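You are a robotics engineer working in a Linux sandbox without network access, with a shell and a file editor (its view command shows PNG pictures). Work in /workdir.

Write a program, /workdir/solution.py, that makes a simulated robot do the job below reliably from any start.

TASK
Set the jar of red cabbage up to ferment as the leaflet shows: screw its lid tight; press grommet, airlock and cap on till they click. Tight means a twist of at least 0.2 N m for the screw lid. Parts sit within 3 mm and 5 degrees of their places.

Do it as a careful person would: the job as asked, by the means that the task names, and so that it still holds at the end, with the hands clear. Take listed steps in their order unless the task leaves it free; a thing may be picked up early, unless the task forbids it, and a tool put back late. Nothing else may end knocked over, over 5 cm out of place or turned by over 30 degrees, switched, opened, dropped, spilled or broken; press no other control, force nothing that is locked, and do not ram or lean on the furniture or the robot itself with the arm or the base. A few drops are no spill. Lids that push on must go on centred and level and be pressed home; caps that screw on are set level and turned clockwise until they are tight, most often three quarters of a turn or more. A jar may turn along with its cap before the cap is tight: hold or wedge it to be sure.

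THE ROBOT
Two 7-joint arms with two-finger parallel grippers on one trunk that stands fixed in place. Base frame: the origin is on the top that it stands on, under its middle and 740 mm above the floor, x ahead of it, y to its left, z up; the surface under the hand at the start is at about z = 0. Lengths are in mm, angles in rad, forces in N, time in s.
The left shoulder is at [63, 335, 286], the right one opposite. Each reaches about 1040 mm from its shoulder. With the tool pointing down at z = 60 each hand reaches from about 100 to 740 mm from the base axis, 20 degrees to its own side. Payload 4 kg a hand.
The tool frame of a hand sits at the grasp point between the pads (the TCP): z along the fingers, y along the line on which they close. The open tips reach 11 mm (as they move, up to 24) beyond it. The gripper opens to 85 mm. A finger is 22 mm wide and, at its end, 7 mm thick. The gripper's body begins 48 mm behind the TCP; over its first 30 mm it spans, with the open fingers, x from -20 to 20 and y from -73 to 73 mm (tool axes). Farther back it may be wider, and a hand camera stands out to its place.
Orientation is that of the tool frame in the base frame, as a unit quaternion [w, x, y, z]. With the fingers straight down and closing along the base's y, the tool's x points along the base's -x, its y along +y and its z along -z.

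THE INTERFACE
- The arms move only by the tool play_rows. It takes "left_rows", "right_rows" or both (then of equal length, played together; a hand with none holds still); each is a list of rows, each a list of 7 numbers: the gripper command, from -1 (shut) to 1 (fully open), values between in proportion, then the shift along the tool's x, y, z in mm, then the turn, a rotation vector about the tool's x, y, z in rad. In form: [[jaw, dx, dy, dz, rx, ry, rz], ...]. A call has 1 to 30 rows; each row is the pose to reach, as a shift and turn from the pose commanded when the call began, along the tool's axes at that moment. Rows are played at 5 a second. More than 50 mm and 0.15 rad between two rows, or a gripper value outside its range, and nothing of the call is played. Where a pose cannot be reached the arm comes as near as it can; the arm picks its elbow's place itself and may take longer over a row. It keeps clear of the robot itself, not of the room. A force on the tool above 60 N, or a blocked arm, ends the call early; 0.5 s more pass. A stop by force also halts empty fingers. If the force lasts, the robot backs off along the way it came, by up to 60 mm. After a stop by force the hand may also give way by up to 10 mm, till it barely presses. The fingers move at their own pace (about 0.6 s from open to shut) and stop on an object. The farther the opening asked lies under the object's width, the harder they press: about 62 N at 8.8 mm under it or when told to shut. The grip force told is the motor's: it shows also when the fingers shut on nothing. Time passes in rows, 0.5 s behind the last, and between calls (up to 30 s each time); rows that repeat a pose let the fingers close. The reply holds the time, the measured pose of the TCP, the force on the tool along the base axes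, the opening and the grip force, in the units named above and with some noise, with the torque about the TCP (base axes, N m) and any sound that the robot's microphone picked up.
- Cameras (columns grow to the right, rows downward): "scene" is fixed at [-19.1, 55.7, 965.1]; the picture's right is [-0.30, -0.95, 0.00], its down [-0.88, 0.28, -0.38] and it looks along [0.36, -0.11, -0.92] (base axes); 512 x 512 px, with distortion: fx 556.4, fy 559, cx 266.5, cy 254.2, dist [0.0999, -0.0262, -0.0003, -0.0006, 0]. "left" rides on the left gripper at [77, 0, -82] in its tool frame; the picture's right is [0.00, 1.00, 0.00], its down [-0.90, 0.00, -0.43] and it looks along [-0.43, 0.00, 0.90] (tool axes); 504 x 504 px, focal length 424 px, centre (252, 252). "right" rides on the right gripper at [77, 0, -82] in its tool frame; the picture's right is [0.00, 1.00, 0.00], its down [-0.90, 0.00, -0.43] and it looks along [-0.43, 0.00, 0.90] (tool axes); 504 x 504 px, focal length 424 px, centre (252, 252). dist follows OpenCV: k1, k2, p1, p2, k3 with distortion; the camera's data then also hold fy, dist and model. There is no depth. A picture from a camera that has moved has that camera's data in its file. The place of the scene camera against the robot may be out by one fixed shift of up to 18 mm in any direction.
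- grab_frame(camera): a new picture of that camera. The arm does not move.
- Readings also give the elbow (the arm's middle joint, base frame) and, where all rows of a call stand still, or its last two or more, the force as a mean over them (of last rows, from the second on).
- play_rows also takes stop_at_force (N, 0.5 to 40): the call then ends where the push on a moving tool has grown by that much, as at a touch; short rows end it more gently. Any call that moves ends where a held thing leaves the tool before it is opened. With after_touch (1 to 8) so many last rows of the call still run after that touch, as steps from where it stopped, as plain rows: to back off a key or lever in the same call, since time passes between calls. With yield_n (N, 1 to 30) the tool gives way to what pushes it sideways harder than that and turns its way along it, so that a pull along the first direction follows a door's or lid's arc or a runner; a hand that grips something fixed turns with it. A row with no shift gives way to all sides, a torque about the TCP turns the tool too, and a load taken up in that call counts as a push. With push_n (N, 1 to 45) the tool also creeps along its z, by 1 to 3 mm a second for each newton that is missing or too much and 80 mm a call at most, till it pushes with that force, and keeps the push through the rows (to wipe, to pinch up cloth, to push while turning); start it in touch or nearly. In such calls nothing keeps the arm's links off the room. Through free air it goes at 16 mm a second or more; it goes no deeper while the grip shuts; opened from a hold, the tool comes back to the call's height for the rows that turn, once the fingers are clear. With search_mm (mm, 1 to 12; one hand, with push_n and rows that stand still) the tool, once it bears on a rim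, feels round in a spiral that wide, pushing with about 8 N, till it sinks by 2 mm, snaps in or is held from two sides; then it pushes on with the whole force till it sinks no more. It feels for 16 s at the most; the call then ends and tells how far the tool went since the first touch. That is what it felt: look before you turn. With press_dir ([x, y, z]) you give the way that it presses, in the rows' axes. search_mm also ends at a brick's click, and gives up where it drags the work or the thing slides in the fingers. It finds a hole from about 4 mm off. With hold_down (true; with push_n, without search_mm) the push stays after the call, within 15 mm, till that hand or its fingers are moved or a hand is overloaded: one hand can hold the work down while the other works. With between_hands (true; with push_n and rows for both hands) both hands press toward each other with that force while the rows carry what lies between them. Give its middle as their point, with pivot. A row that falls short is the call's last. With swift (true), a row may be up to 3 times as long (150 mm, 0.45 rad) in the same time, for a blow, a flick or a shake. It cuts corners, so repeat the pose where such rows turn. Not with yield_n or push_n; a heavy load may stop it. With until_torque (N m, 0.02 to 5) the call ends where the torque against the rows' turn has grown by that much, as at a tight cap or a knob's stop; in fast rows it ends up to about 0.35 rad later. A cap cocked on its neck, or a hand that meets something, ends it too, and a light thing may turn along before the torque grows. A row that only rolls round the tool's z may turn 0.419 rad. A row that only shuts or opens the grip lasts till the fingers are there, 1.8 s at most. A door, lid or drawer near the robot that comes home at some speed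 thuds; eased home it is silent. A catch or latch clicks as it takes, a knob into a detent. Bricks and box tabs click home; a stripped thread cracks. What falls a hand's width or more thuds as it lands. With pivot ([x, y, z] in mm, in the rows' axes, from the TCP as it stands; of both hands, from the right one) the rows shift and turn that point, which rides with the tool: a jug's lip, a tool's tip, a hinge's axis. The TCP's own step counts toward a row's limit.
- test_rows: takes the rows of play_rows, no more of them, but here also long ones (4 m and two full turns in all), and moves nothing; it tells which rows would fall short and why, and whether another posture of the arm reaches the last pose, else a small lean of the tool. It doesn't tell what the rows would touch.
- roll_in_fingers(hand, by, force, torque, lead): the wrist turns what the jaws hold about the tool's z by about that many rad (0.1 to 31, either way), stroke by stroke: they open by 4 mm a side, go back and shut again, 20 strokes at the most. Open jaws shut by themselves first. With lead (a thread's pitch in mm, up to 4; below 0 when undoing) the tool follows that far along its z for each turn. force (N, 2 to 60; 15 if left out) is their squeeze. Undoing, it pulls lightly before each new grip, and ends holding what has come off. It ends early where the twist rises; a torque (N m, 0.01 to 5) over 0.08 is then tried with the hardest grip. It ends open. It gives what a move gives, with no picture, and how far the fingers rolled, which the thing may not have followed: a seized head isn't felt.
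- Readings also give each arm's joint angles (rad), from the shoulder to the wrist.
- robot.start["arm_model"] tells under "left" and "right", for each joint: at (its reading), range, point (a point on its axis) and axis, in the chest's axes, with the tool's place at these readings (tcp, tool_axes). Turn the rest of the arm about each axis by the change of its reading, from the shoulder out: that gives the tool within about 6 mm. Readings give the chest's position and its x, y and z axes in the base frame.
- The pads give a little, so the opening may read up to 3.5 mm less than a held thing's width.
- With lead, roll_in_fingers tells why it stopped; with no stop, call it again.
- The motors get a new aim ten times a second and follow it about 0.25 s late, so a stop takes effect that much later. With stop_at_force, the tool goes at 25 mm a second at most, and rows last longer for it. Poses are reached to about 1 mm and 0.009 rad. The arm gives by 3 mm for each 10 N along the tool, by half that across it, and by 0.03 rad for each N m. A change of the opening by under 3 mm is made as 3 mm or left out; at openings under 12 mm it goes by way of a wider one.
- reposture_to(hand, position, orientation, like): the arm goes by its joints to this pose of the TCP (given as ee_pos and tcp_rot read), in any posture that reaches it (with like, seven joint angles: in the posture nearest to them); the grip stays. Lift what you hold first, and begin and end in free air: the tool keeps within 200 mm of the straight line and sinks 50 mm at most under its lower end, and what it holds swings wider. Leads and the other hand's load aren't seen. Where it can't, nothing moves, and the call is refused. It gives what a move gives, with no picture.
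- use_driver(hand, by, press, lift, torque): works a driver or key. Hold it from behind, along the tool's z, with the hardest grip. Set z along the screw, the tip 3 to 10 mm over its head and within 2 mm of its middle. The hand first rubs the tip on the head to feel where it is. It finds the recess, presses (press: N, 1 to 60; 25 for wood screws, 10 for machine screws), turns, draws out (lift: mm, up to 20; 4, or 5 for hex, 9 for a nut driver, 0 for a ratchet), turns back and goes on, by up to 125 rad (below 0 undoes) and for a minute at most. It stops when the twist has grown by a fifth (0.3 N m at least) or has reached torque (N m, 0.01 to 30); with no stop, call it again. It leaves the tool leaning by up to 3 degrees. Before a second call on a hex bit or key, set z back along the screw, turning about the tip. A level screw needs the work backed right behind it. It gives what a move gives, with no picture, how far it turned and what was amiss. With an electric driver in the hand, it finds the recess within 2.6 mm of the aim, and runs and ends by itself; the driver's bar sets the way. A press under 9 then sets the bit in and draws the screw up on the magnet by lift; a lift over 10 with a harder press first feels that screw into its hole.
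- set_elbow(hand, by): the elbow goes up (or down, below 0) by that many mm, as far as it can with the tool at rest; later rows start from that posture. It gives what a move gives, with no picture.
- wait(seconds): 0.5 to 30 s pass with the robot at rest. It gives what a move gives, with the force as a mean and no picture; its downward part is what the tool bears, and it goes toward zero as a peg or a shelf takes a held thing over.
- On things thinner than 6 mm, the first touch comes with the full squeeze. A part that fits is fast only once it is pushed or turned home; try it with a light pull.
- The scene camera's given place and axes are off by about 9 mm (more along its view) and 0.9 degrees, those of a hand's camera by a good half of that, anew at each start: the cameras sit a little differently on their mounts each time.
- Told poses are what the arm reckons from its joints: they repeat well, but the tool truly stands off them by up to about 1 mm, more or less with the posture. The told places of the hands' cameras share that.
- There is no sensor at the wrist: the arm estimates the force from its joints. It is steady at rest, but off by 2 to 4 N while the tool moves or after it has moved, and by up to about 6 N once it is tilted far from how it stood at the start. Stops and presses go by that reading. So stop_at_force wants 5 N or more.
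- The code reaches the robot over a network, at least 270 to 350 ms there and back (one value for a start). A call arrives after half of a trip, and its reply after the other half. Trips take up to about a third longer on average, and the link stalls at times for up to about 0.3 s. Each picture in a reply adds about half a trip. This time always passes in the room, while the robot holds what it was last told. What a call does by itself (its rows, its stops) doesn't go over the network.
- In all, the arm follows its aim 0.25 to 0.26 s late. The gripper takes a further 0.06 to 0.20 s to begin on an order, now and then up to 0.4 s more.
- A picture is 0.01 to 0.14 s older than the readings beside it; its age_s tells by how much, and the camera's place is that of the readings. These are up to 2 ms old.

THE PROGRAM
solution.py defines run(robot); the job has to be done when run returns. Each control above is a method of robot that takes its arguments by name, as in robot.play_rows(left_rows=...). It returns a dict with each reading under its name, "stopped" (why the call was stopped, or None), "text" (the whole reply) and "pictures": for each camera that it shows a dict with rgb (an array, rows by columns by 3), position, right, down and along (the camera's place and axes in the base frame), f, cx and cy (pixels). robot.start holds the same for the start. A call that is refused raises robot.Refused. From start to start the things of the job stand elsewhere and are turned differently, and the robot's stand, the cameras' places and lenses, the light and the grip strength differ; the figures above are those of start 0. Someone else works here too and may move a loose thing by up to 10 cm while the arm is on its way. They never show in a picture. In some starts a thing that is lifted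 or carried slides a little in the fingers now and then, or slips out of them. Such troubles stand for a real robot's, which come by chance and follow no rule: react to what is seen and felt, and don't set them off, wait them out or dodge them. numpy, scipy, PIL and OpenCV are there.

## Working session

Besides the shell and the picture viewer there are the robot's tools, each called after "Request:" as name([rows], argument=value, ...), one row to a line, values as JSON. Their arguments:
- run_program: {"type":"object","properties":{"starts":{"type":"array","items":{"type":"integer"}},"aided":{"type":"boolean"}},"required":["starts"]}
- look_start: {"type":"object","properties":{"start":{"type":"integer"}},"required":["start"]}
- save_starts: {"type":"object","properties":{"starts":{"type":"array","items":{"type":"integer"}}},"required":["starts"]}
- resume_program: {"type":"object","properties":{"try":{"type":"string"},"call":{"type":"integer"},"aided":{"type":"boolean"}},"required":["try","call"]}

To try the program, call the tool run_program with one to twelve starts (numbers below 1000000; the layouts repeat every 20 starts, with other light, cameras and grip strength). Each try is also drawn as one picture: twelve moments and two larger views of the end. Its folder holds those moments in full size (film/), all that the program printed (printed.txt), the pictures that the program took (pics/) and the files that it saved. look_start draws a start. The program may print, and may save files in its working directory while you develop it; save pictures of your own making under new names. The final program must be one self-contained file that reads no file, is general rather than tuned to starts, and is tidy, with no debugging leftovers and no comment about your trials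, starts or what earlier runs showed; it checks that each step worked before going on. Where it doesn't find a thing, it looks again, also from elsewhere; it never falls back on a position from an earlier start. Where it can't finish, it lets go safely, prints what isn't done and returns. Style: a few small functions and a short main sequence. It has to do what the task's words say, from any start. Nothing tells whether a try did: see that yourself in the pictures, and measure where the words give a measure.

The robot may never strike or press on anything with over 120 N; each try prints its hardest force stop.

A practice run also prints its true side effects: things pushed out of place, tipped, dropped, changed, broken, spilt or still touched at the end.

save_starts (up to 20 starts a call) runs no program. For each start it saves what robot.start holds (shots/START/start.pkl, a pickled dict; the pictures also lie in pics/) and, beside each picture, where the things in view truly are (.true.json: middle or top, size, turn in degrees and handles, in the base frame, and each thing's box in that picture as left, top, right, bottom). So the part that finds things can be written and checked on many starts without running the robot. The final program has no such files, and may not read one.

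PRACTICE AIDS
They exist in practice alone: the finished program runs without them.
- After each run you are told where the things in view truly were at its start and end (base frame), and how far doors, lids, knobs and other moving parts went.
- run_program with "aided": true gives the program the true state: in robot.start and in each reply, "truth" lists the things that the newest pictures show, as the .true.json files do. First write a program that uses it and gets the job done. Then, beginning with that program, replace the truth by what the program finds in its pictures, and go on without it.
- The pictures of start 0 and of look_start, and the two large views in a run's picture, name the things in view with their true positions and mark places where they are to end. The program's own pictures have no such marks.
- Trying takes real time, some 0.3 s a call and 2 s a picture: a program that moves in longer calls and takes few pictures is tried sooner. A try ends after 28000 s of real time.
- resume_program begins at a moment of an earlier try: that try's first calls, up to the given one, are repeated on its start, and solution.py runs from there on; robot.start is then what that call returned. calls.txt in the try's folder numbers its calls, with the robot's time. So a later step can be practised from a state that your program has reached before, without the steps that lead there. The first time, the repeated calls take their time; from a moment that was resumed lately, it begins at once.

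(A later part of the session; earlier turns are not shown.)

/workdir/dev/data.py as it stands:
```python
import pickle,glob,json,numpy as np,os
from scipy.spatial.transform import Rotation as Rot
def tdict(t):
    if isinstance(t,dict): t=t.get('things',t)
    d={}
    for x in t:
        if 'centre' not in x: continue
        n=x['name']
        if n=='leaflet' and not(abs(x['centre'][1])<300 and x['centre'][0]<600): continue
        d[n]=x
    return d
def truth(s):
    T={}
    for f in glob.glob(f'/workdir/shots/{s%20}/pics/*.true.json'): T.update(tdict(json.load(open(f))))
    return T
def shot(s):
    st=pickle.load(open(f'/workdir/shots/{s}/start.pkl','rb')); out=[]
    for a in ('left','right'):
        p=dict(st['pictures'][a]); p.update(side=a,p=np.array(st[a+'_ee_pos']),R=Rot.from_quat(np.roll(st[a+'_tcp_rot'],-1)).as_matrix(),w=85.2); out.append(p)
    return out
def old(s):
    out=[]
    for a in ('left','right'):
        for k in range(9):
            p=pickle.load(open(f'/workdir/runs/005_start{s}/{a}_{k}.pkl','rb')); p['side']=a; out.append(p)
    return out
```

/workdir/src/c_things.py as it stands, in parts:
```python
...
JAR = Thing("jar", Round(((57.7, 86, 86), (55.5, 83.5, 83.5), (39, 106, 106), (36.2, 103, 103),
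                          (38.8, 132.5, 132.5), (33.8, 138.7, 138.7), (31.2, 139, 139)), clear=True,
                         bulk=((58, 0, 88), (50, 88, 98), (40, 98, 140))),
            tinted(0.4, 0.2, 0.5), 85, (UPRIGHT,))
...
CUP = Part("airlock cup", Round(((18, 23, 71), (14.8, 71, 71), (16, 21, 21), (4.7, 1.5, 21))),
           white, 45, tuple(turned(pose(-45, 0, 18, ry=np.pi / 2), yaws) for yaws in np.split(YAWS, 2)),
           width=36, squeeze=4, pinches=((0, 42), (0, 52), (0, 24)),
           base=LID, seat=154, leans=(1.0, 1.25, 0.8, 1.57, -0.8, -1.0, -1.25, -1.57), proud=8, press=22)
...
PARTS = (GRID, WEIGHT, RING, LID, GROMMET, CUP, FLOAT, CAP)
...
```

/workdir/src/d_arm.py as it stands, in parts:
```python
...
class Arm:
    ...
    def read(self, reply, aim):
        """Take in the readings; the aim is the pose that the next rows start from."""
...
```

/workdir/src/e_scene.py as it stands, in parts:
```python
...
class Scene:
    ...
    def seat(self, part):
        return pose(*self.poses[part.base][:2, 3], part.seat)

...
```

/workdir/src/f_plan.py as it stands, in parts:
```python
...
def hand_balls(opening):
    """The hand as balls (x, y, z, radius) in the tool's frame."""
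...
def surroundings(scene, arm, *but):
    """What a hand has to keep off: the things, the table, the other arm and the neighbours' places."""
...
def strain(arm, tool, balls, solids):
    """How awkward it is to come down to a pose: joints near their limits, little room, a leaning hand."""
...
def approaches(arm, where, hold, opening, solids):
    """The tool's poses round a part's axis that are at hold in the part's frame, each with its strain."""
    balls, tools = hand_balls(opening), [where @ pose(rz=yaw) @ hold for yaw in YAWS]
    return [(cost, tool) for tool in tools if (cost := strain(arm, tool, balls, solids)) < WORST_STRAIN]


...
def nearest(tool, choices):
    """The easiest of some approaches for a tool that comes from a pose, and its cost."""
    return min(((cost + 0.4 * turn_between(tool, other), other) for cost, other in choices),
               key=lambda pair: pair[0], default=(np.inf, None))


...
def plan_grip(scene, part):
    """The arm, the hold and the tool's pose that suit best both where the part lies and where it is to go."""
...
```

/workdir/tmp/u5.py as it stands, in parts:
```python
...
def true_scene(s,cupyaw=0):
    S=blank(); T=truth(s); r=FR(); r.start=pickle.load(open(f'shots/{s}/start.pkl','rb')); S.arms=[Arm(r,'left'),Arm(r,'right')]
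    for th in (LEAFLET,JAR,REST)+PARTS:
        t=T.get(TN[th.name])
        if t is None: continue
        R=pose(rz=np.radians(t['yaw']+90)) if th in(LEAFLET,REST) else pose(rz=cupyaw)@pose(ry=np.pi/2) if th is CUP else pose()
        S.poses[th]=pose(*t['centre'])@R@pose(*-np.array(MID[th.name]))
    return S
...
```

```bash
cd /workdir && cat src/g_steps.py; cat dev/log.py; cat dev/res.sh build.sh dev/lg.sh dev/l2.sh; cat tmp/u5.py tmp/u3.py
```

```text
# ---------------------------------------------------------------- the steps

LID_PUSH = 36.0
LID_TWIST = 0.55                # N m, leaving room for the error of the reading


def take(scene, part):
    """Pick a part up, looking twice on the way down; gives the arm that holds it."""
    arm, hold, tool = plan_grip(scene, part)
    on_part = inverse(scene.poses[part]) @ tool
    scene.make_room(arm)
    arm.swing(arm.above(tool))
    arm.opening = part.width + 14
    for rise, doubt in ((LOOK_RISE, 6), (30, 2)):
        arm.glide(raised(tool, rise))
        scene.refit(part, arm.look(), doubt)
        tool = scene.poses[part] @ on_part
    come_down(arm, tool, part.width + 14)
    arm.grip(part.width - part.squeeze)
    if not arm.holds() or abs(arm.width - part.width) > 6:
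        arm.grip(part.width + 14)
        raise Trouble("the grip did not take")
    arm.load = inverse(hold)
    arm.glide(raised(tool, LOOK_RISE))
    return arm


def check_grip(arm):
    if not arm.holds():
        raise Trouble("it slipped out of the fingers")


def check_load(scene, arm, part):
    """Look at how a part sits in the fingers; gives the view."""
    check_grip(arm)
    view = arm.look()
    squash = np.diag([1, (arm.width + 0.7) / part.width if arm.width < part.width - 2 else 1, 1, 1])
    where, score = simplest(part, view.tool @ arm.load @ squash, view.tool @ pose(z=15),
                            ((0.7, 0.5, 0.7, 0, 0.002, 0), (5, 0.7, 5, 0.01, 0.08, 0.01)), [view], [], 0.1)
    if score > SEEN:
        arm.load = inverse(view.tool) @ where @ inverse(squash)
    scene.poses[part] = view.tool @ arm.load
    return view


def aimed(tool, load, seat):
    """The tool's pose, turned no more than need be, that has its load upright on a seat."""
    tool = pose(0, 0, 0, *np.cross((tool @ load)[:3, 2], UP)) @ tool
    return pose(*(seat - tool @ load)[:3, 3]) @ tool


def set_on(scene, arm, part):
    """Carry a part over the jar, line it up by eye, lower it by feel and let go."""
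    check_grip(arm)
    _, tool = nearest(arm.aim, approaches(arm, scene.seat(part), inverse(arm.load), part.width + 8,
                                          surroundings(scene, arm, part, *scene.stack)))
    if tool is None:
        raise Trouble("no way to the jar in this grip")
    entry = scene.top() - part.seat
    scene.make_room(arm)
    past_load = pose(-55, 0, -62) if tilt(tool) < 0.55 else pose(y=60)
    carry(scene, arm, part, raised(tool, entry + 16) @ past_load)
    scene.refit(part.base, check_load(scene, arm, part), 6)
    arm.glide(raised(aimed(tool, arm.load, scene.seat(part)), entry + 16))
    check_load(scene, arm, part)
    tool = aimed(tool, arm.load, scene.seat(part))
    arm.glide(raised(tool, entry + 14))
    down = arm.lower(tool[2, 3] - 3, part.proud + part.drop + 5)
    check_grip(arm)
    if not down:
        raise Trouble(f"it stuck {arm.pose[2, 3] - tool[2, 3]:.0f} mm too high")
    arm.grip(part.width + 8)
    if part is RING:
        shed_ring(arm)
    arm.load, scene.poses[part] = None, scene.seat(part)
    scene.stack.append(part)
    arm.glide(raised(arm.aim, entry + 25))


def shed_ring(arm):
    """The ring may cling to the inner finger: dip that into the neck and twist it free."""
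    arm.lower(JAR_RIM - 6 + fingertip(arm.width), np.inf)
    arm.play(np.outer((1, 1, 0, -1, -1, 0, 0), (0, 0, 0, 0, 0, 0.12)))


def sits(part, where, seat, loose):
    """Whether a part is home, or loosely in its place and ready to be brought home."""
    off = apply(where, top_of(part) * UP) - apply(seat, top_of(part) * UP)
    return (length(off[:2]) < 4 + 2 * loose and off[2] < 2.5 + part.proud * loose
            and tilt(where) < (6.5 / radius_of(part) if loose else 0.07))


def inspect(scene, arm, part, loose, yaw=0.0):
    """Check from above, and if need be from another side, that a part sits on the jar.

    Gives the pose of the tool over it, at the table's height.
    """
    proud = part.proud * loose
    spreads = (1.5, 1.5, 0.5 + proud / 2, 0, 0, 0), (5, 5, 6, 0.12, 0.12, 0)
    for turn in (yaw, -1.0):
        scene.find(JAR)
        tool = arm.outward(apply(scene.seat(part), (top_of(part) + proud + 55) * UP), turn)
        scene.make_room(arm)
        arm.swing(arm.above(tool))
        arm.opening = 85
        arm.glide(tool)
        view, lid_on = arm.look(), LID in scene.stack and not (part is LID and loose)
        if lid_on:
            scene.refit(LID, view, 6)
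        seat = scene.seat(part)
        where, score = simplest(part, raised(seat, proud / 2), middle(part, seat), spreads, [view], scene.hiders(part),
                                0.1 if loose else 0.2)
        if score > SEEN and sits(part, where, seat, loose):
            tool[:3, 3] = *apply((where + seat) / 2, top_of(part) * UP)[:2], 0
            return tool
        if turn == yaw and not lid_on:
            scene.lose(JAR)
    if loose or part.proud == 0:
        scene.stack.remove(part)
        scene.poses[part] = where
        if score < SEEN:
            scene.lose(part)
    raise Trouble("it does not sit right")


def come_down(arm, tool, opening):
    """Bring the fingers, at an opening, down round something."""
    arm.opening = opening
    arm.glide(raised(tool, 28))
    if not arm.lower(tool[2, 3], 2.5):
        raise Trouble("the fingers met something on the way down")


def settle_ring(scene, arm):
    """Centre the ring by closing the fingers round it and its ledge, one way and then across."""
    tool = raised(inspect(scene, arm, RING, True, 0.8), RING.seat - 3 + fingertip(77))
    for turn in (0.0, np.pi / 2):
        come_down(arm, tool @ pose(rz=turn), 85)
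        arm.grip(76.5)
        arm.grip(85)
        arm.rise(28)


def yielding(arm, rest):
    """A shift in the tool's axes that gives way to a sideways force."""
    return np.clip(0.2 * (arm.force - rest)[:2], -1, 1) @ arm.pose[:2, :3]


def press(scene, arm, part):
    """Push a part home with the fingertips."""
    tool = inspect(scene, arm, part, True)
    home = part.seat + top_of(part) + fingertip(part.press)
    arm.opening = part.press
    arm.glide(raised(tool, home + part.proud + 8))
    rest, clicks = arm.force, arm.clicks
    arm.lower(home - 3, 20)
    for _ in range(16):
        if arm.clicks > clicks or arm.force[2] - rest[2] > 49:
            break
        arm.play(np.outer((0.5, 1, 1), np.r_[yielding(arm, rest) + 2.2 * UP, 0, 0, 0]))
    gap = arm.pose[2, 3] - home
    arm.rise(60)
    if arm.clicks == clicks and abs(gap) > 1.5:
        raise Trouble("it did not click")


def bears_twist(arm):
    """Turn on in small steps; tells whether the lid stands a twist well over the one asked."""
    arm.bear_down(LID_PUSH)
    for _ in range(6):
        arm.play(np.outer((0.5, 1, 1, 1), (0, 0, 0, 0, 0, 0.035)), push_n=LID_PUSH)
        if arm.torque[2] > LID_TWIST:
            return True
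    return False


def turn_lid(arm):
    """Half a turn clockwise, bearing down so that the jar stays put; tells whether the lid came tight."""
    rest = arm.force
    arm.bear_down(LID_PUSH)
    for _ in range(3):
        give = yielding(arm, rest)
        stopped = arm.play([np.r_[give * min(1, row / 4), 0, 0, 0.05 * row] for row in range(1, 21)],
                           push_n=LID_PUSH, until_torque=0.4)
        if (stopped or arm.torque[2] > LID_TWIST) and bears_twist(arm):
            return True
    return False


def screw(scene, arm):
    """Screw the lid tight, stroke by stroke."""
    tool = raised(inspect(scene, arm, LID, True, 1.7), LID.seat + 32 + fingertip(LID.width))
    for _ in range(6):
        come_down(arm, tool, LID.width + 16)
        arm.grip(LID.width - 12)
        check_grip(arm)
        tight = turn_lid(arm)
        arm.bear_down(1)
        arm.grip(LID.width + 16)
        arm.rise(30)
        if tight:
            return
        angle = step_of(inverse(tool) @ arm.pose)[5] % (2 * np.pi)
        arm.play(np.linspace(0, (0, 0, 0, 0, 0, -angle), 13)[1:])
    raise Trouble("it did not come tight")


def fit_part(scene, part):
    """Carry on with a part from where it is now: in the open, in a hand or on the jar."""
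    arm = next((arm for arm in scene.arms if arm.load is not None), None)
    scene.find(LEAFLET, JAR, part)
    if part not in scene.stack:
        arm = arm or take(scene, part)
        set_on(scene, arm, part)
    arm = arm or scene.arms[int(scene.poses[JAR][1, 3] > 0)]
    if part is RING:
        settle_ring(scene, arm)
    elif part is LID:
        screw(scene, arm)
    elif part.press is not None:
        press(scene, arm, part)
    inspect(scene, arm, part, False)


def recover(scene, part):
    """Lift the hands clear, and forget a part that has fallen."""
    for arm in scene.arms:
        if arm.pose[2, 3] < TRAVEL_HEIGHT - 60:
            arm.rise(60)
        if arm.load is not None and not arm.holds():
            arm.load = None
            scene.lose(part)


def run(robot):
    scene = Scene(robot)
    for part in PARTS:
        for _ in range(4):
            try:
                fit_part(scene, part)
                break
            except (Trouble, robot.Refused) as trouble:
                print(f"{part.name}: {trouble}")
                recover(scene, part)
        else:
            return print("Not done from this on:", part.name)
    for arm in scene.arms:
        arm.park()


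# ================================================================ DEV ONLY
import pickle, time, traceback
np.set_printoptions(suppress=True, precision=1, linewidth=200)
_L = open('log.txt', 'w'); _PICS = []; _S = {'T': {}, 'n': 0, 'clock': 0, 'scene': None}
def _log(*a): print('%3d %5.0f' % (_S['n'], _S['clock']), *a, file=_L, flush=True)
_TN={'leaflet':'leaflet','drying rest':'drying rest','jar':'jar of red cabbage','press grid':'press grid','weight':'stoneware weight','sealing ring':'sealing ring','screw lid':'screw lid','grommet':'grommet','airlock cup':'airlock cup','float':'float','airlock cap':'airlock cap'}
_MID={'leaflet':(96.5,0,133),'drying rest':(-65,0,17),'jar':(0,0,70),'press grid':(0,0,15.5),'weight':(0,0,12.5),'sealing ring':(0,0,3.2),'screw lid':(0,0,22),'grommet':(0,0,9),'airlock cup':(0,0,35.5),'float':(0,0,17),'airlock cap':(0,0,7.5)}
_THINGS = (LEAFLET, JAR, REST) + PARTS
def _err(th, W):
    t = _S['T'].get(_TN[th.name])
    return (apply(W, np.array(_MID[th.name], float)) - t['centre'], 'true', t['centre'], 'tilt', t['tilt']) if t else ('?',)
class _Robot:
    def __init__(s, r): s.r = r; s.start = r.start; s.Refused = r.Refused
    def __getattr__(s, name):
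        f = getattr(s.r, name)
        def call(**k):
            _S['n'] += 1
            try: rep = f(**k)
            except s.r.Refused as e:
                _log('  REFUSED', name, str(e)[:200]); raise
            _S['clock'] = rep.get('clock', _S['clock'])
            if name == 'grab_frame':
                t = rep.get('truth') or []
                t = t.get('things', t) if isinstance(t, dict) else t
                _S['T'] = {x['name']: x for x in t if 'centre' in x and not (x['name'] == 'leaflet' and not (abs(x['centre'][1]) < 300 and x['centre'][0] < 600))}
                A = [a for a in _S['scene'].arms if a.side == k['camera']][0]
                p = dict(rep['pictures'][A.side]); p.update(side=A.side, p=A.pose[:3, 3], R=A.pose[:3, :3], w=float(A.width), truth=t, n=_S['n'], load=A.load,
                                                           poses={t.name: w.copy() for t, w in _S['scene'].poses.items()}, stack=[t.name for t in _S['scene'].stack])
                _PICS.append(p)
            else:
                h = k.get('hand') or ('left' if 'left_rows' in k else 'right')
                o = {a: b for a, b in k.items() if a in ('push_n', 'stop_at_force', 'search_mm')}
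                x = {a: b for a, b in rep.items() if not a.startswith(('left', 'right', 'chest')) and a not in ('text', 'clock', 'truth', 'pictures', 'stopped')}
                _log('   .', name[:4], h[0], np.array(rep[h + '_ee_pos']), 'F', np.array(rep[h + '_contact_force']), 'Tz', rep[h + '_ft_torque'][2], 'w', rep[h + '_gripper_width'], 'g%d' % rep[h + '_grasp_force'],
                     'q', np.array(rep[h + '_joint angles'])[[2, 6]], ','.join(a[:4] for a in o), rep.get('heard', ''), (rep['stopped'] or '').split('): ')[-1][:(150 if 'search_mm' in k else 36)])
            return rep
        return call
_fit = match
def match(thing, where, frame, spread, views, hiders, rounds=12):
    r = _fit(thing, where, frame, spread, views, hiders, rounds)
    th = [thing]
    if rounds == 15: _S['two'] = _S.get('two', '') + '/%d' % (100 * r[1])
    if len(views) > 1: _S['sc'] = _S.get('sc', '') + ' %d' % (100 * r[1])
    if th and len(views) == 1 and rounds == 12: _note(th, where, frame, spread, r)
    return r
_simplest = simplest
def simplest(thing, where, frame, spreads, views, hiders, *m):
    _S['two'] = ''
    r = _simplest(thing, where, frame, spreads, views, hiders, *m)
    if len(views) == 1: _note([thing], where, frame, spreads, r)
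    _S.pop('two', '')
    return r
def _note(th, where, frame, spread, r):
    if 1:
        _log('fit', 'pic%d' % (len(_PICS) - 1), th[0].name, '%.2f' % r[1] + _S.pop('two', ''), 'moved', (r[0] - where)[:3, 3], 'tilt %.1f' % np.degrees(tilt(r[0])), 'err', *_err(th[0], r[0]))
        _PICS[-1].setdefault('fits', []).append((th[0].name, where, frame, spread, r[0], r[1]))
def _wrap(name, owner=None):
    f = getattr(owner, name) if owner else globals()[name]
    def g(*a, **k):
        _log('>>', name, *[getattr(x, 'name', getattr(x, 'side', '')) for x in a])
        try: r = f(*a, **k)
        except Trouble as e:
            _log('!!', name, e); raise
        if isinstance(r, float): _log('<<', name, '%.1f' % r)
        return r
    if owner: setattr(owner, name, g)
    else: globals()[name] = g
for _n in ('take', 'set_on', 'screw', 'press', 'inspect', 'put_back', 'settle_ring'):
    if _n in globals(): _wrap(_n)
_wrap('survey', Scene)
_search = Scene.search
def _s(self, th, views, *a):
    r = _search(self, th, views, *a); W = self.poses.get(th); _log('search', th.name, None if W is None else (apply(W, np.array(_MID[th.name], float)), round(float(np.degrees(tilt(W))))), _S.pop('sc', '')); return r
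Scene.search = _s
_init = Scene.__init__
def _i(self, robot): _init(self, robot); _S['scene'] = self
Scene.__init__ = _i
_run = run
def run(robot):
    try: _run(_Robot(robot))
    except Exception: _log(traceback.format_exc()); print(traceback.format_exc()[-600:])
    finally: pickle.dump(_PICS, open('pics.pkl', 'wb'))
# RESUME = number of parts already on the jar when a try is resumed
import os
def _resume(n, skip):
    global PARTS_TODO
    init = Scene.__init__
    def i(self, robot):
        init(self, robot); self.stack = [JAR] + list(PARTS[:n])
        for a in self.arms:
            a.opening = float(a.width)
            if a.pose[2, 3] < 280: a.rise(40)
    Scene.__init__ = i
    fp = fit_part
    globals()['fit_part'] = lambda scene, part: None if part in PARTS[:skip] else fp(scene, part)
#!/bin/sh
# res.sh N SKIP : dev build that begins with N parts on the jar and skips the first SKIP parts
cd /workdir; ./build.sh dev >/dev/null; echo "_resume($1, $2)" >> solution.py; python -c "import solution"
#!/bin/sh
# build.sh [dev]  -> solution.py
cd /workdir; cat src/[a-g]_*.py > solution.py
[ "$1" = dev ] && cat dev/log.py >> solution.py
python -c "import ast;ast.parse(open('solution.py').read())" && wc -l solution.py
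#!/bin/sh
# lg.sh RUN from to : full log between call numbers;  lg.sh RUN : summary
f=$(ls -d /workdir/runs/$1*)/log.txt
if [ -z "$2" ]; then grep -v '    \. ' $f | grep -v -e ' >> inspect' | cut -c1-130; else awk -v a=$2 -v b=$3 '$1>=a && $1<=b' $f | cut -c1-${4:-150}; fi
#!/bin/sh
# compact full log between call numbers
/workdir/dev/lg.sh $1 $2 $3 170 | grep -v -e search -e ' repo ' | sed 's/  */ /g; s/\. play //; s/the torque grew.*/TQ/; s/the force on the tool.*/FS/; s/ Tz [^ ]*//; s/ q \[[^]]*\]//; s/\[ /[/g; s/ \]/]/g'
exec(open('/workdir/tmp/u3.py').read().split("if __name__")[0]); exec(open('/workdir/src/f_plan.py').read())
class FR: pass
def true_scene(s,cupyaw=0):
    S=blank(); T=truth(s); r=FR(); r.start=pickle.load(open(f'shots/{s}/start.pkl','rb')); S.arms=[Arm(r,'left'),Arm(r,'right')]
    for th in (LEAFLET,JAR,REST)+PARTS:
        t=T.get(TN[th.name])
        if t is None: continue
        R=pose(rz=np.radians(t['yaw']+90)) if th in(LEAFLET,REST) else pose(rz=cupyaw)@pose(ry=np.pi/2) if th is CUP else pose()
        S.poses[th]=pose(*t['centre'])@R@pose(*-np.array(MID[th.name]))
    return S
def describe(arm,hold,tool):
    return '%s yaw%4.0f lean%5.2f'%(arm.side[0],np.degrees(azimuth(tool[:,0])),np.arctan2(hold[0,2],-hold[2,2]))
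if __name__=='__main__':
  for s in range(20):
    S=true_scene(s); out=[]; t0=time.time()
    for p in PARTS:
        if p not in S.poses: continue
        if p is not CUP:
            try:
                arm,hold,tool=plan_grip(S,p); c=strain(arm,tool,hand_balls(p.width+14),surroundings(S,arm,p)); t=turn_between(tool,nearest(tool,approaches(arm,S.seat(p),hold,p.width+8,surroundings(S,arm,p,*S.stack)))[1]); out.append('%s%+.1f:%.1f%s'%(arm.side[0],np.arctan2(hold[0,2],-hold[2,2]),c,'T' if t>.1 else '')+('z%.0f'%tool[2,3] if p is RING else ''))
            except Trouble: out.append('NONE')
        S.poses[p]=S.seat(p); S.stack.append(p)
    print(s,' '.join(out),'%.0fs'%(time.time()-t0))
exec(open('/workdir/dev/vt.py').read())
def blank():
    S=Scene.__new__(Scene); S.poses={}; S.stack=[JAR]; return S
_fit=fit; _lp=likely_poses; LOG=[]
def fit(*a,**k):
    r=_fit(*a,**k); LOG.append(r[1]); return r
CON=[]
def likely_poses(*a,**k):
    r=_lp(*a,**k); CON.extend(c for _,c in r); return r
def detect(V,T,verbose=True):
    S=blank()
    for th in (LEAFLET,JAR,REST)+PARTS:
        LOG.clear(); CON.clear(); t0=time.time(); ok=S.search(th,V)
        if verbose: print('%-13s'%th.name,'err',err(th,S.poses[th],T).round(1) if ok else None,np.array(LOG)[:6],np.array(CON)[:6],'%.1fs'%(time.time()-t0))
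    return S
if __name__=='__main__':
    for s,P in [(0,pickle.load(open('runs/018_start0/survey.pkl','rb'))),(9,[p for i,p in enumerate(old(9)) if i%9<6])]:
        V,arms=load(P); S=detect(V,truth(s)); pickle.dump({k.name:v for k,v in S.poses.items()},open(f'tmp/poses{s}.pkl','wb'))
```

```bash
cd /workdir && cat dev/vt.py | head -40; cat > tmp/u10.py <<'EOF'
import sys
exec(open('/workdir/tmp/u5.py').read().split("if __name__=='__main__':\n  for s")[0])
for s in range(20):
    out=[]; t0=time.time()
    for cy in np.arange(6)*np.pi/3+0.2:
        S=true_scene(s,cy)
        for p in PARTS[:5]:
            S.poses[p]=S.seat(p); S.stack.append(p)
        p=CUP
        try:
            arm,hold,tool=plan_grip(S,p); c=strain(arm,tool,hand_balls(p.width+14),surroundings(S,arm,p))
            c2,t2=nearest(tool,approaches(arm,S.seat(p),hold,p.width+8,surroundings(S,arm,p,*S.stack)))
            out.append('%s%+.2f z%.0f:%.1f,%.1f'%(arm.side[0],np.arctan2(hold[0,2],-hold[2,2]),hold[2,3],c,c2))
        except Trouble: out.append('NONE')
    print(s,S.poses[JAR][:2,3].round(),' | '.join(out),'%.0fs'%(time.time()-t0),flush=True)
EOF
timeout 550 python tmp/u10.py
```

```text
import sys,time; sys.path.insert(0,'/workdir/dev')
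from data import *; from sheet import *
for f in ('a_geom','b_vision','c_things','d_arm','e_scene'): exec(open(f'/workdir/src/{f}.py').read())
np.set_printoptions(suppress=True,precision=2,linewidth=160)
NOM=np.eye(4); a=np.arcsin(0.4305); NOM[:3]=np.column_stack([[0,1,0],[-np.cos(a),0,-np.sin(a)],[-np.sin(a),0,np.cos(a)],[77,0,-81.5]])
class FakeArm:
    def __init__(s): s.told_mount=NOM.copy(); s.mount=NOM.copy()
def views_of(P,arms=None):
    arms=arms or {'left':FakeArm(),'right':FakeArm()}; V=[]
    for p in P:
        A=arms[p['side']]; A.width=float(p['w']); A.pose=np.eye(4); A.pose[:3,:3]=p['R']; A.pose[:3,3]=p['p']
        v=View(A,p); v.rgb=p['rgb']; v.width=A.width; v.truth=tdict(p['truth']) if p.get('truth') else {}; V.append(v)
    return V,arms
def draw(view,items,crop=None,k=3,gamma=0.7):
    im=(255*(view.rgb/255)**gamma).astype(np.uint8); im=cv2.resize(im,None,fx=k,fy=k,interpolation=cv2.INTER_CUBIC); allp=[]
    for shape,where,hid in items:
        px=trace(shape,where,where,view,hid)[0]; allp.append(px)
        for q in px: cv2.circle(im,tuple(np.round((q+0.5)*k-0.5).astype(int)),1,(255,0,255) if k<5 else (255,255,0),-1)
    allp=np.vstack(allp)
    if crop and len(allp):
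        c=(allp.min(0)+allp.max(0))/2*k; h=int((allp.max(0)-allp.min(0)).max()/2*k*crop)+10
        im=cv2.getRectSubPix(im,(2*h,2*h),(float(c[0]),float(c[1])))
    return im
def load(P):
    V,arms=views_of(P)
    for a in arms.values():
        U=[u for u in V if u.arm is a and u.width>84]
        if U: a.sc=calibrate(a,U[:6])
    return V,arms
TN={'leaflet':'leaflet','drying rest':'drying rest','jar':'jar of red cabbage','press grid':'press grid','weight':'stoneware weight','sealing ring':'sealing ring','screw lid':'screw lid','grommet':'grommet','airlock cup':'airlock cup','float':'float','airlock cap':'airlock cap'}
MID={'leaflet':(96.5,0,133),'drying rest':(-65,0,17),'jar':(0,0,70),'press grid':(0,0,15.5),'weight':(0,0,12.5),'sealing ring':(0,0,3.2),'screw lid':(0,0,22),'grommet':(0,0,9),'airlock cup':(0,0,35.5),'float':(0,0,17),'airlock cap':(0,0,7.5)}
def err(thing,W,T): return apply(W,np.array(MID[thing.name],float))-T[TN[thing.name]]['centre'] if TN[thing.name] in T else np.full(3,np.nan)
0 [ 268. -102.] l-1.25 z53:3.1,1.4 | l-1.25 z35:3.1,1.5 | r+1.25 z53:2.4,2.1 | r+1.25 z35:2.5,1.8 | l+1.00 z56:2.6,1.2 | l-1.57 z30:3.5,1.7 6s
1 [280. -29.] l+1.00 z56:1.1,1.3 | l+1.25 z53:1.2,1.6 | r+1.57 z48:0.5,2.4 | r+1.00 z56:1.3,1.7 | l+1.00 z56:1.5,1.2 | r+1.25 z53:1.0,1.5 7s
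2 [325.  14.] l+1.00 z56:1.2,1.2 | r+1.57 z48:0.5,2.0 | r+1.57 z48:0.6,2.3 | r+1.00 z56:1.5,1.5 | l+1.00 z56:1.4,1.2 | r+1.25 z53:1.1,1.4 8s
3 [301.  64.] l+1.25 z53:0.7,1.9 | l-1.25 z53:1.5,1.9 | r+1.57 z48:0.9,2.0 | r+1.25 z53:1.5,2.0 | l+1.00 z56:1.7,1.2 | r+1.25 z53:0.6,1.4 7s
4 [297.  -6.] l+1.00 z56:1.0,1.3 | r+1.57 z48:1.0,2.2 | r-1.57 z48:0.8,2.4 | r+1.57 z48:1.3,2.4 | l+1.00 z56:1.6,1.2 | r+1.00 z56:1.0,1.3 8s
5 [269. -46.] l+1.25 z53:1.4,1.5 | l+1.57 z48:0.9,1.9 | r+1.25 z53:1.1,1.9 | r+1.00 z56:0.9,1.7 | l+1.00 z56:1.1,1.2 | r+1.25 z53:0.7,1.5 7s
6 [284. -27.] l+1.25 z53:1.3,1.5 | l+1.00 z56:1.1,1.3 | r+1.25 z53:0.9,2.0 | r+1.00 z56:1.0,1.7 | l+1.00 z56:1.1,1.2 | r+1.25 z53:0.7,1.5 7s
7 [332. -30.] l+1.00 z56:0.9,1.2 | r+1.57 z48:0.8,2.0 | r-1.57 z48:0.5,2.3 | r+1.00 z56:1.7,1.7 | l+1.00 z56:1.3,1.2 | r+1.25 z53:0.6,1.4 7s
8 [321. -73.] l+1.00 z56:1.3,1.2 | r+1.25 z53:1.7,1.7 | r+1.25 z53:0.9,2.0 | l-1.25 z53:1.1,1.4 | l+1.25 z53:1.2,1.4 | l+1.57 z48:1.6,1.9 7s
9 [306.  48.] l+1.00 z56:0.9,1.3 | l+1.25 z53:1.4,2.0 | r-1.57 z48:1.4,2.1 | r-1.57 z48:0.9,2.1 | r-1.25 z53:1.3,1.7 | r+1.25 z53:0.6,1.4 6s
10 [277. -50.] r+1.00 z56:0.9,1.3 | r+1.25 z53:1.6,1.7 | r+1.25 z53:1.8,1.9 | r+1.25 z53:1.5,1.8 | l-1.25 z53:1.8,1.4 | r+1.25 z53:1.1,1.5 7s
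11 [326. -54.] l+1.25 z53:0.7,1.6 | r+1.57 z48:0.6,2.1 | r+1.57 z48:0.5,2.3 | r+1.25 z53:0.6,1.8 | l+1.00 z56:1.0,1.2 | r+1.00 z56:1.0,1.2 8s
12 [332. -77.] l+1.00 z56:1.2,1.2 | r+1.25 z53:1.3,1.7 | r+1.25 z53:1.1,1.9 | r+1.00 z56:1.3,1.6 | l+1.25 z53:1.0,1.4 | r+1.00 z56:1.0,1.3 8s
13 [278. -98.] l-1.57 z48:2.1,1.6 | l+1.00 z56:2.9,1.3 | r+1.00 z56:2.3,1.8 | r+1.25 z35:2.5,1.8 | l+1.25 z53:2.0,1.4 | l+1.57 z30:2.4,1.9 6s
14 [340. -56.] r-1.57 z48:0.6,1.7 | l+1.25 z53:1.3,1.7 | r+1.00 z56:1.4,1.7 | r+1.00 z56:1.0,1.6 | l+1.25 z53:0.8,1.5 | r+1.57 z48:1.0,1.8 8s
15 [318. -42.] l+1.00 z56:1.1,1.2 | l+1.25 z53:1.6,1.7 | r+1.57 z48:0.5,2.3 | r+1.25 z53:1.9,1.9 | l+1.00 z56:1.7,1.2 | r+1.00 z56:0.8,1.3 8s
16 [302. -60.] l+1.25 z53:1.2,1.5 | r+1.57 z48:0.7,2.1 | r+1.25 z53:1.1,1.9 | r+1.00 z56:1.1,1.7 | l+1.00 z56:1.1,1.2 | r+1.25 z53:1.4,1.4 7s
17 [309. -63.] r+1.57 z48:1.4,1.9 | r+1.25 z53:1.2,1.6 | r+1.25 z53:1.2,2.0 | l+1.25 z53:1.4,1.5 | l+1.25 z53:1.7,1.4 | l+1.57 z48:0.9,1.9 7s
18 [ 285. -114.] l+1.25 z53:0.9,1.4 | l+1.25 z63:1.8,1.6 | r+1.25 z35:1.4,2.1 | r+1.00 z56:1.6,1.6 | l+1.00 z66:8.9,1.2 | r+1.00 z56:1.2,1.3 7s
19 [231. -90.] r+1.00 z56:2.4,1.5 | l-1.57 z48:0.7,1.9 | l+1.25 z53:2.3,1.7 | l+1.00 z56:1.9,1.2 | l-1.57 z48:4.3,1.9 | l+1.57 z48:1.6,1.9 6s
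```

```bash
cd /workdir && dev/res.sh 5 5 && ls runs | tail -5
```

```text
027_start2
028_start2
028_start3
029_start3
030_start3
```

Request:
resume_program(try="030_start3", call=389, aided=true)

```text
start 3: the program ran to its end; ended at 1441 s after 140 calls; force stops 0; side effects: none; picture: runs/031_start3/film.png
truly, at the start (base frame, mm): jar of red cabbage middle [301.0, 64.0, 70.0], turned -95.0 degrees; press grid middle [403.0, -177.0, 16.0], turned -14.0 degrees; stoneware weight middle [305.0, -236.0, 13.0], turned 117.0 degrees; sealing ring middle [256.0, 210.0, 19.0], turned -89.0 degrees; float middle [30.0, 125.0, 17.0], turned 179.0 degrees; screw lid middle [173.0, -60.0, 22.0], turned 178.0 degrees; grommet middle [367.0, 185.0, 36.0], turned -89.0 degrees; airlock cup middle [272.0, 357.0, 18.0], turned -53.0 degrees; airlock cap middle [192.0, 56.0, 8.0], turned 24.0 degrees; leaflet middle [518.0, 166.0, 133.0], turned -88.0 degrees; drying rest middle [301.0, 211.0, 17.0], turned -89.0 degrees; leaflet middle [721.0, 230.0, 133.0], turned 90.0 degrees; knurled nut middle [255.0, -440.0, 205.0], turned -90.0 degrees
truly, at the end (base frame, mm): jar of red cabbage middle [301.0, 66.0, 70.0], turned -96.0 degrees; float middle [302.0, 68.0, 204.0], turned 179.0 degrees; screw lid middle [301.0, 66.0, 142.0], turned -10.0 degrees; grommet middle [301.0, 66.0, 166.0], turned -89.0 degrees; airlock cup middle [301.0, 66.0, 190.0], turned 166.0 degrees; airlock cap middle [301.0, 66.0, 222.0], turned 17.0 degrees; knurled nut middle [255.0, -440.0, 205.0], turned -90.0 degrees; copper hopper middle [255.0, -440.0, 144.0], turned -90.0 degrees; coffee mill middle [255.0, -440.0, 103.0], turned -90.0 degrees;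 scrap tray middle [240.0, -605.0, 14.0], turned -90.0 degrees; grounds drawer middle [237.0, -440.0, 44.0], turned -90.0 degrees; leaflet middle [529.0, -590.0, 133.0], turned -90.0 degrees; mill crank middle [345.0, -683.0, 19.0], turned -90.0 degrees
airlock cap: it stuck 9 mm too high
```

```bash
cd /workdir && dev/l2.sh 031 0 200 | cut -c1-140
```

```text
 1 1109 r [299.8 66.1 269.7] F [1.3 -0.9 -0.3] w 84.8 g0 
 1 1109 >> survey 
 2 1110 r [299.5 65.8 340.1] F [2. 1.2 -0.9] w 84.8 g0 
 4 1118 l [280.2 599.7 379.6] F [1.3 -2.8 0.1] w 85.3 g0 
 18 1160 r [280.3 -600.3 379.9] F [2. -1. 1.9] w 84.8 g0 
 30 1192 >> take airlock cup
 32 1236 r [282.4 344.1 123.2] F [-0.1 0.2 3.2] w 50.0 g0 
 33 1236 fit pic12 airlock cup 0.67 moved [-0.2 0.2 0.] tilt 90.0 err [-0.5 0.9 0.] true [272.0, 357.0, 18.0] tilt 90
 34 1238 r [282.5 344. 63.5] F [0.9 -0.4 3.4] w 50.0 g0 
 35 1238 fit pic13 airlock cup 0.74 moved [0.2 0.5 0.] tilt 90.0 err [-0.3 1.4 0.] true [272.0, 357.0, 18.0] tilt 90
 36 1240 r [282.6 344. 61.5] F [-1.4 -0.6 2.3] w 50.0 g0 
 37 1243 r [281.9 344.4 33.] F [-0.3 -0.6 1.7] w 50.0 g0 stop 
 38 1245 r [282.3 344.8 33.5] F [-0.3 -0.5 1.9] w 35.3 g18 
 39 1247 r [282. 344.4 123.7] F [-0.7 -0.2 0.] w 35.3 g19 
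 39 1247 >> set_on right airlock cup
 40 1250 r [259.6 296.8 339.8] F [0.9 0.3 0.3] w 35.3 g18 
 42 1257 r [270.5 12.2 243.4] F [1.8 -0.7 0.8] w 35.3 g18 
 43 1257 fit pic14 airlock cup 0.55/54/57 moved [-0.5 0.1 1.] tilt 0.5 err [-1.9 0.7 -1.3] true [286.0, 8.0, 228.0] tilt 0
 43 1257 fit pic14 screw lid 0.35 moved [-1.6 -0. 0.] tilt 0.0 err [-2. 0.1 0.] true [301.0, 66.0, 142.0] tilt 0
 44 1260 r [285.1 69.7 242.4] F [1.1 -0.1 0.4] w 35.3 g18 
 45 1260 fit pic15 airlock cup 0.54/53/55 moved [0. -0. 0.] tilt 0.3 err [-1.4 1.4 -1.2] true [300.0, 65.0, 227.0] tilt 0
 46 1262 r [284.9 69.8 241.3] F [2.5 -0.4 0.9] w 35.3 g18 
 47 1265 r [285.2 69.7 207.2] F [2.2 -0.9 2.4] w 35.3 g19 stop FS
 48 1267 r [284.6 70.3 207.2] F [1.6 -1. 0.7] w 44.3 g0 
 49 1269 r [284.8 70.1 253.1] F [0.6 0.1 -1.] w 44.3 g0 
 49 1269 >> press right airlock cup
 49 1269 >> inspect right airlock cup 
 50 1271 r [284.6 69.8 339.9] F [0.7 -1.8 -1.6] w 44.3 g0 
 52 1280 r [298.5 66.1 287.9] F [0.5 -1.1 2.7] w 84.8 g0 
 53 1280 fit pic16 screw lid 0.43 moved [1.5 0.4 0.] tilt 0.0 err [-0.5 0.5 0.] true [301.0, 66.0, 142.0] tilt 0
 53 1280 fit pic16 airlock cup 0.84/84/85 moved [-0.4 -0.2 -2.6] tilt 0.0 err [0.1 0.3 -0.1] true [300.0, 66.0, 191.0] tilt 0
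 54 1283 r [299.8 66.8 264.7] F [1.3 -1.8 2.3] w 21.6 g0 
 55 1285 r [300.7 66.6 250.6] F [1.7 -1.1 2.3] w 22.1 g0 stop FS
 56 1287 r [300.7 66.7 250.6] F [1.6 -1.4 4.9] w 21.6 g0 
 57 1288 r [301. 67. 250.5] F [1.2 -2.2 8.4] w 22.1 g0 
 58 1290 r [300.9 66.8 250.4] F [1.2 -2. 11.7] w 22.1 g0 
 59 1291 r [301. 66.9 250.3] F [1.2 -2.5 14.9] w 22.1 g0 
 60 1292 r [301.1 67. 250.2] F [0.6 -3.5 20.1] w 22.1 g1 
 61 1294 r [301.2 67.1 250.2] F [0.2 -4.4 23.6] w 22.1 g1 
 62 1295 r [301. 66.9 250.1] F [0.5 -3.5 27.] w 22.5 g2 
 63 1297 r [300.7 66.5 249.1] F [-0.5 -4.4 28.5] w 22.5 g2 snap 
 64 1300 r [300.4 65.6 293.3] F [0.8 -0.6 1.1] w 21.6 g0 
 64 1300 >> inspect right airlock cup 
 65 1301 r [300.4 65.6 339.8] F [0. -0.5 0.7] w 21.6 g0 
 67 1304 r [300.6 65.7 280.2] F [0.6 0.5 2.9] w 84.8 g0 
 68 1304 fit pic17 screw lid 0.40 moved [0.1 0.2 0.] tilt 0.0 err [-0.4 0.7 0.] true [301.0, 66.0, 142.0] tilt 0
 68 1304 fit pic17 airlock cup 0.85/84/86 moved [-0. -0.1 0.5] tilt 0.0 err [-0.4 0.6 0.] true [301.0, 66.0, 190.0] tilt 0
 68 1304 >> take float
 69 1307 r [300.4 66.4 340.3] F [-0.1 -1.3 0.2] w 84.8 g0 
 71 1313 r [29.4 125.5 137.9] F [1. -1.2 2.] w 35.9 g0 
 72 1313 fit pic18 float 0.75 moved [0.2 0.2 0.] tilt 0.0 err [-0.5 0.9 0.] true [30.0, 125.0, 17.0] tilt 0
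 73 1315 r [29.3 125.9 78.4] F [1.4 0.2 0.7] w 35.9 g0 
 74 1315 fit pic19 float 0.64 moved [0.1 0.2 0.] tilt 0.0 err [-0.5 1. 0.] true [30.0, 125.0, 17.0] tilt 0
 75 1317 r [29.2 126. 76.4] F [1.4 -1.6 1.2] w 35.9 g0 
 76 1320 r [29.5 126. 48.6] F [-0.3 0. 0.2] w 35.9 g0 stop 
 77 1322 r [29.5 126. 48.7] F [-0.1 0. 0.2] w 21.6 g18 
 78 1324 r [29.8 126.2 138.8] F [1.1 1.1 1.2] w 21.6 g18 
 78 1324 >> set_on right float
 79 1327 r [29.8 125.9 351.8] F [1.9 0.4 0.] w 21.6 g18 
 80 1330 r [273. 18.9 351.3] F [1.6 -1. 1.6] w 21.6 g18 
 81 1330 fit pic20 float 0.65/65/71 moved [-0.8 -1.4 -1.6] tilt 0.0 err [-1.4 -0.7 -1.7] true [273.0, 19.0, 320.0] tilt 0
 81 1330 fit pic20 airlock cup 0.93 moved [-0.1 -0.3 0.] tilt 0.0 err [-0.5 0.4 -0.5] true [301.0, 66.0, 190.0] tilt 0
 82 1333 r [301.4 67.9 291.1] F [0.6 -1.1 1.6] w 21.6 g18 
 83 1333 fit pic21 float 0.67/66/70 moved [-0.3 -0.5 -0.6] tilt 0.0 err [-1.3 -0.4 -2.9] true [301.0, 67.0, 260.0] tilt 0
 84 1335 r [301.2 67.6 289.6] F [0.1 0.3 0.8] w 21.6 g18 
 85 1339 r [301.6 67.9 249.4] F [0.7 1. 4.] w 21.6 g18 stop FS
 86 1340 r [301.7 68. 249.4] F [0.9 1.2 3.1] w 30.9 g0 
 87 1342 r [301.4 67.6 314.4] F [1.6 0. 0.4] w 30.9 g0 
 87 1342 >> inspect right float 
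 88 1344 r [301.6 68. 340.2] F [1.9 -0.6 1.2] w 30.9 g0 
 90 1347 r [300.2 66.5 273.5] F [2. 0.3 2.] w 84.8 g0 
 91 1347 fit pic22 screw lid 0.38 moved [-0.2 0.3 0.] tilt 0.0 err [-0.7 0.7 0.] true [301.0, 66.0, 142.0] tilt 0
 91 1347 fit pic22 float 0.49/49/53 moved [0.3 0.7 0.1] tilt 0.0 err [-1.4 -0.6 -1.9] true [302.0, 68.0, 204.0] tilt 0
 91 1347 >> take airlock cap
 92 1350 r [300. 66.2 340.] F [1. -1. 0.4] w 84.8 g0 
 94 1359 r [191.4 56.7 115.7] F [2.4 -0.9 2.1] w 56.7 g0 
 95 1359 fit pic23 airlock cap 0.72 moved [-0.3 0.5 0.] tilt 0.0 err [-0.7 1.1 -0.5] true [192.0, 56.0, 8.0] tilt 0
 96 1361 r [191.1 56.9 55.8] F [1.9 -0.9 2.4] w 56.7 g0 
 97 1361 fit pic24 airlock cap 0.59 moved [-0.1 -0. 0.] tilt 0.0 err [-0.8 1.1 -0.5] true [192.0, 56.0, 8.0] tilt 0
 98 1363 r [191. 56.9 53.6] F [1.5 0.4 1.9] w 56.7 g0 
 99 1366 r [191.3 57.6 25.6] F [1.8 0.1 2.9] w 56.7 g0 stop 
100 1368 r [191.2 57.2 25.3] F [2.1 0.1 2.4] w 42.8 g18 
101 1370 r [191.4 57. 115.8] F [1.2 -0.3 2.1] w 42.8 g19 
101 1370 >> set_on right airlock cap
102 1373 r [191.4 57. 328.7] F [0.8 0. -0.1] w 42.8 g19 
103 1375 r [353.9 52.2 328.9] F [1.2 1.6 0.1] w 42.8 g18 
104 1375 fit pic25 airlock cap 0.50/49/53 moved [1. -0.2 -0.3] tilt 0.0 err [0.3 0.4 -1.1] true [354.0, 52.0, 311.0] tilt 0
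104 1375 fit pic25 airlock cup 0.90 moved [-0.1 0. 0.] tilt 0.0 err [-0.7 0.7 -0.5] true [301.0, 66.0, 190.0] tilt 0
105 1378 r [299. 67.1 267.1] F [1.1 0.5 1.5] w 42.8 g19 
106 1378 fit pic26 airlock cap 0.51/51/51 moved [0.3 -0.1 -0.6] tilt 0.0 err [0.1 0.1 -2.1] true [300.0, 67.0, 250.0] tilt 0
107 1380 r [299.2 67.1 265.6] F [-0.1 0.4 3.4] w 42.8 g18 
108 1383 r [299.4 66.9 248.7] F [0. -2.1 1.9] w 43.3 g18 stop FS
109 1384 r [299.5 67. 248.4] F [1.4 -0.6 2.8] w 43.3 g18 stop FS
109 1384 !! set_on it stuck 9 mm too high
110 1387 r [299.5 66.6 308.2] F [0.9 -0.4 2.5] w 43.3 g19 
110 1387 >> set_on right airlock cap
111 1388 r [299.3 66.4 329.4] F [0.8 -0.7 1.2] w 43.3 g19 
112 1390 r [351.9 52.6 329.1] F [-0.4 -0.4 0.3] w 43.3 g18 
113 1390 fit pic27 airlock cap 0.53/52/55 moved [1.5 -1.2 -0.2] tilt 0.0 err [0.9 -0.3 -2.4] true [353.0, 52.0, 312.0] tilt 2
113 1390 fit pic27 airlock cup 0.89 moved [-0.3 -0. 0.] tilt 0.0 err [-1. 0.7 -0.5] true [301.0, 66.0, 190.0] tilt 0
114 1393 r [297. 68.3 268.] F [1.9 -1.5 1.2] w 43.3 g18 
115 1393 fit pic28 airlock cap 0.51/51/53 moved [0. 0. -0.1] tilt 0.0 err [1.8 -0.3 -2.6] true [298.0, 68.0, 251.0] tilt 2
116 1395 r [297.2 68.1 265.4] F [1.9 -0.1 1.1] w 43.3 g19 
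117 1397 r [296.8 68.3 248.9] F [1.3 -0.2 3.] w 43.3 g18 stop FS
118 1399 r [296.9 68.1 246.8] F [1.7 0.3 1.4] w 43.3 g19 stop FS
119 1400 r [296.9 68.1 247.] F [1.5 0.7 1.2] w 51.2 g0 
120 1402 r [296.8 68. 284.5] F [0.6 0.6 0.5] w 51.2 g0 
120 1402 >> press right airlock cap
120 1402 >> inspect right airlock cap 
121 1404 r [296.7 67.8 340.7] F [1.7 0.3 -0.5] w 51.2 g0 
123 1412 r [299.7 66.4 287.9] F [0.3 2.3 0.6] w 85.3 g0 
124 1412 fit pic29 screw lid 0.36 moved [0.6 0. 0.] tilt 0.0 err [-0.4 0.7 0.] true [301.0, 66.0, 142.0] tilt 0
124 1412 fit pic29 airlock cap 0.50/34/49 moved [-4. -1.2 1.6] tilt 14.9 err [0.3 0.3 -3.7] true [297.0, 67.0, 228.0] tilt 24
125 1414 r [300. 68. 265.9] F [1.9 -0.6 4.5] w 11.5 g0 
126 1416 r [300.3 67.5 265.2] F [3.2 -1.5 3.7] w 11.5 g0 stop FS
127 1417 r [300.6 67.6 264.7] F [3.4 -1.7 5.4] w 11.5 g0 
128 1418 r [300.9 67.2 264.3] F [3. -1. 9.3] w 11.5 g0 
129 1420 r [301.2 67.3 263.9] F [3.6 -2.6 13.] w 11.5 g1 
130 1421 r [301.8 67.2 263.5] F [3.2 -2.1 14.7] w 11.5 g0 
131 1423 r [302.2 67.3 261.5] F [4.1 -1.2 15.] w 12.0 g1 
132 1424 r [302.3 67.4 261.4] F [3.1 -2. 18.] w 11.5 g1 
133 1426 r [302.1 66.6 253.4] F [3.1 -0.9 9.4] w 11.5 g0 snap 
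134 1428 r [301.5 66.4 309.8] F [1.1 -0.1 0.3] w 11.5 g0 
134 1428 >> inspect right airlock cap 
135 1430 r [302.1 66.5 339.9] F [1.2 0.1 -1.1] w 11.5 g0 
137 1433 r [300.4 66.7 282.9] F [1. 0. 0.3] w 85.3 g0 
138 1433 fit pic30 screw lid 0.38 moved [-0. -0. 0.] tilt 0.0 err [-0.4 0.7 0.] true [301.0, 66.0, 142.0] tilt 0
138 1433 fit pic30 airlock cap 0.64/63/62 moved [-0.1 -0.3 0.3] tilt 0.0 err [-0.5 0.4 -1.2] true [301.0, 66.0, 222.0] tilt 0
139 1436 r [300.2 66.8 340.2] F [2.1 0.3 -0.8] w 85.3 g0 
```

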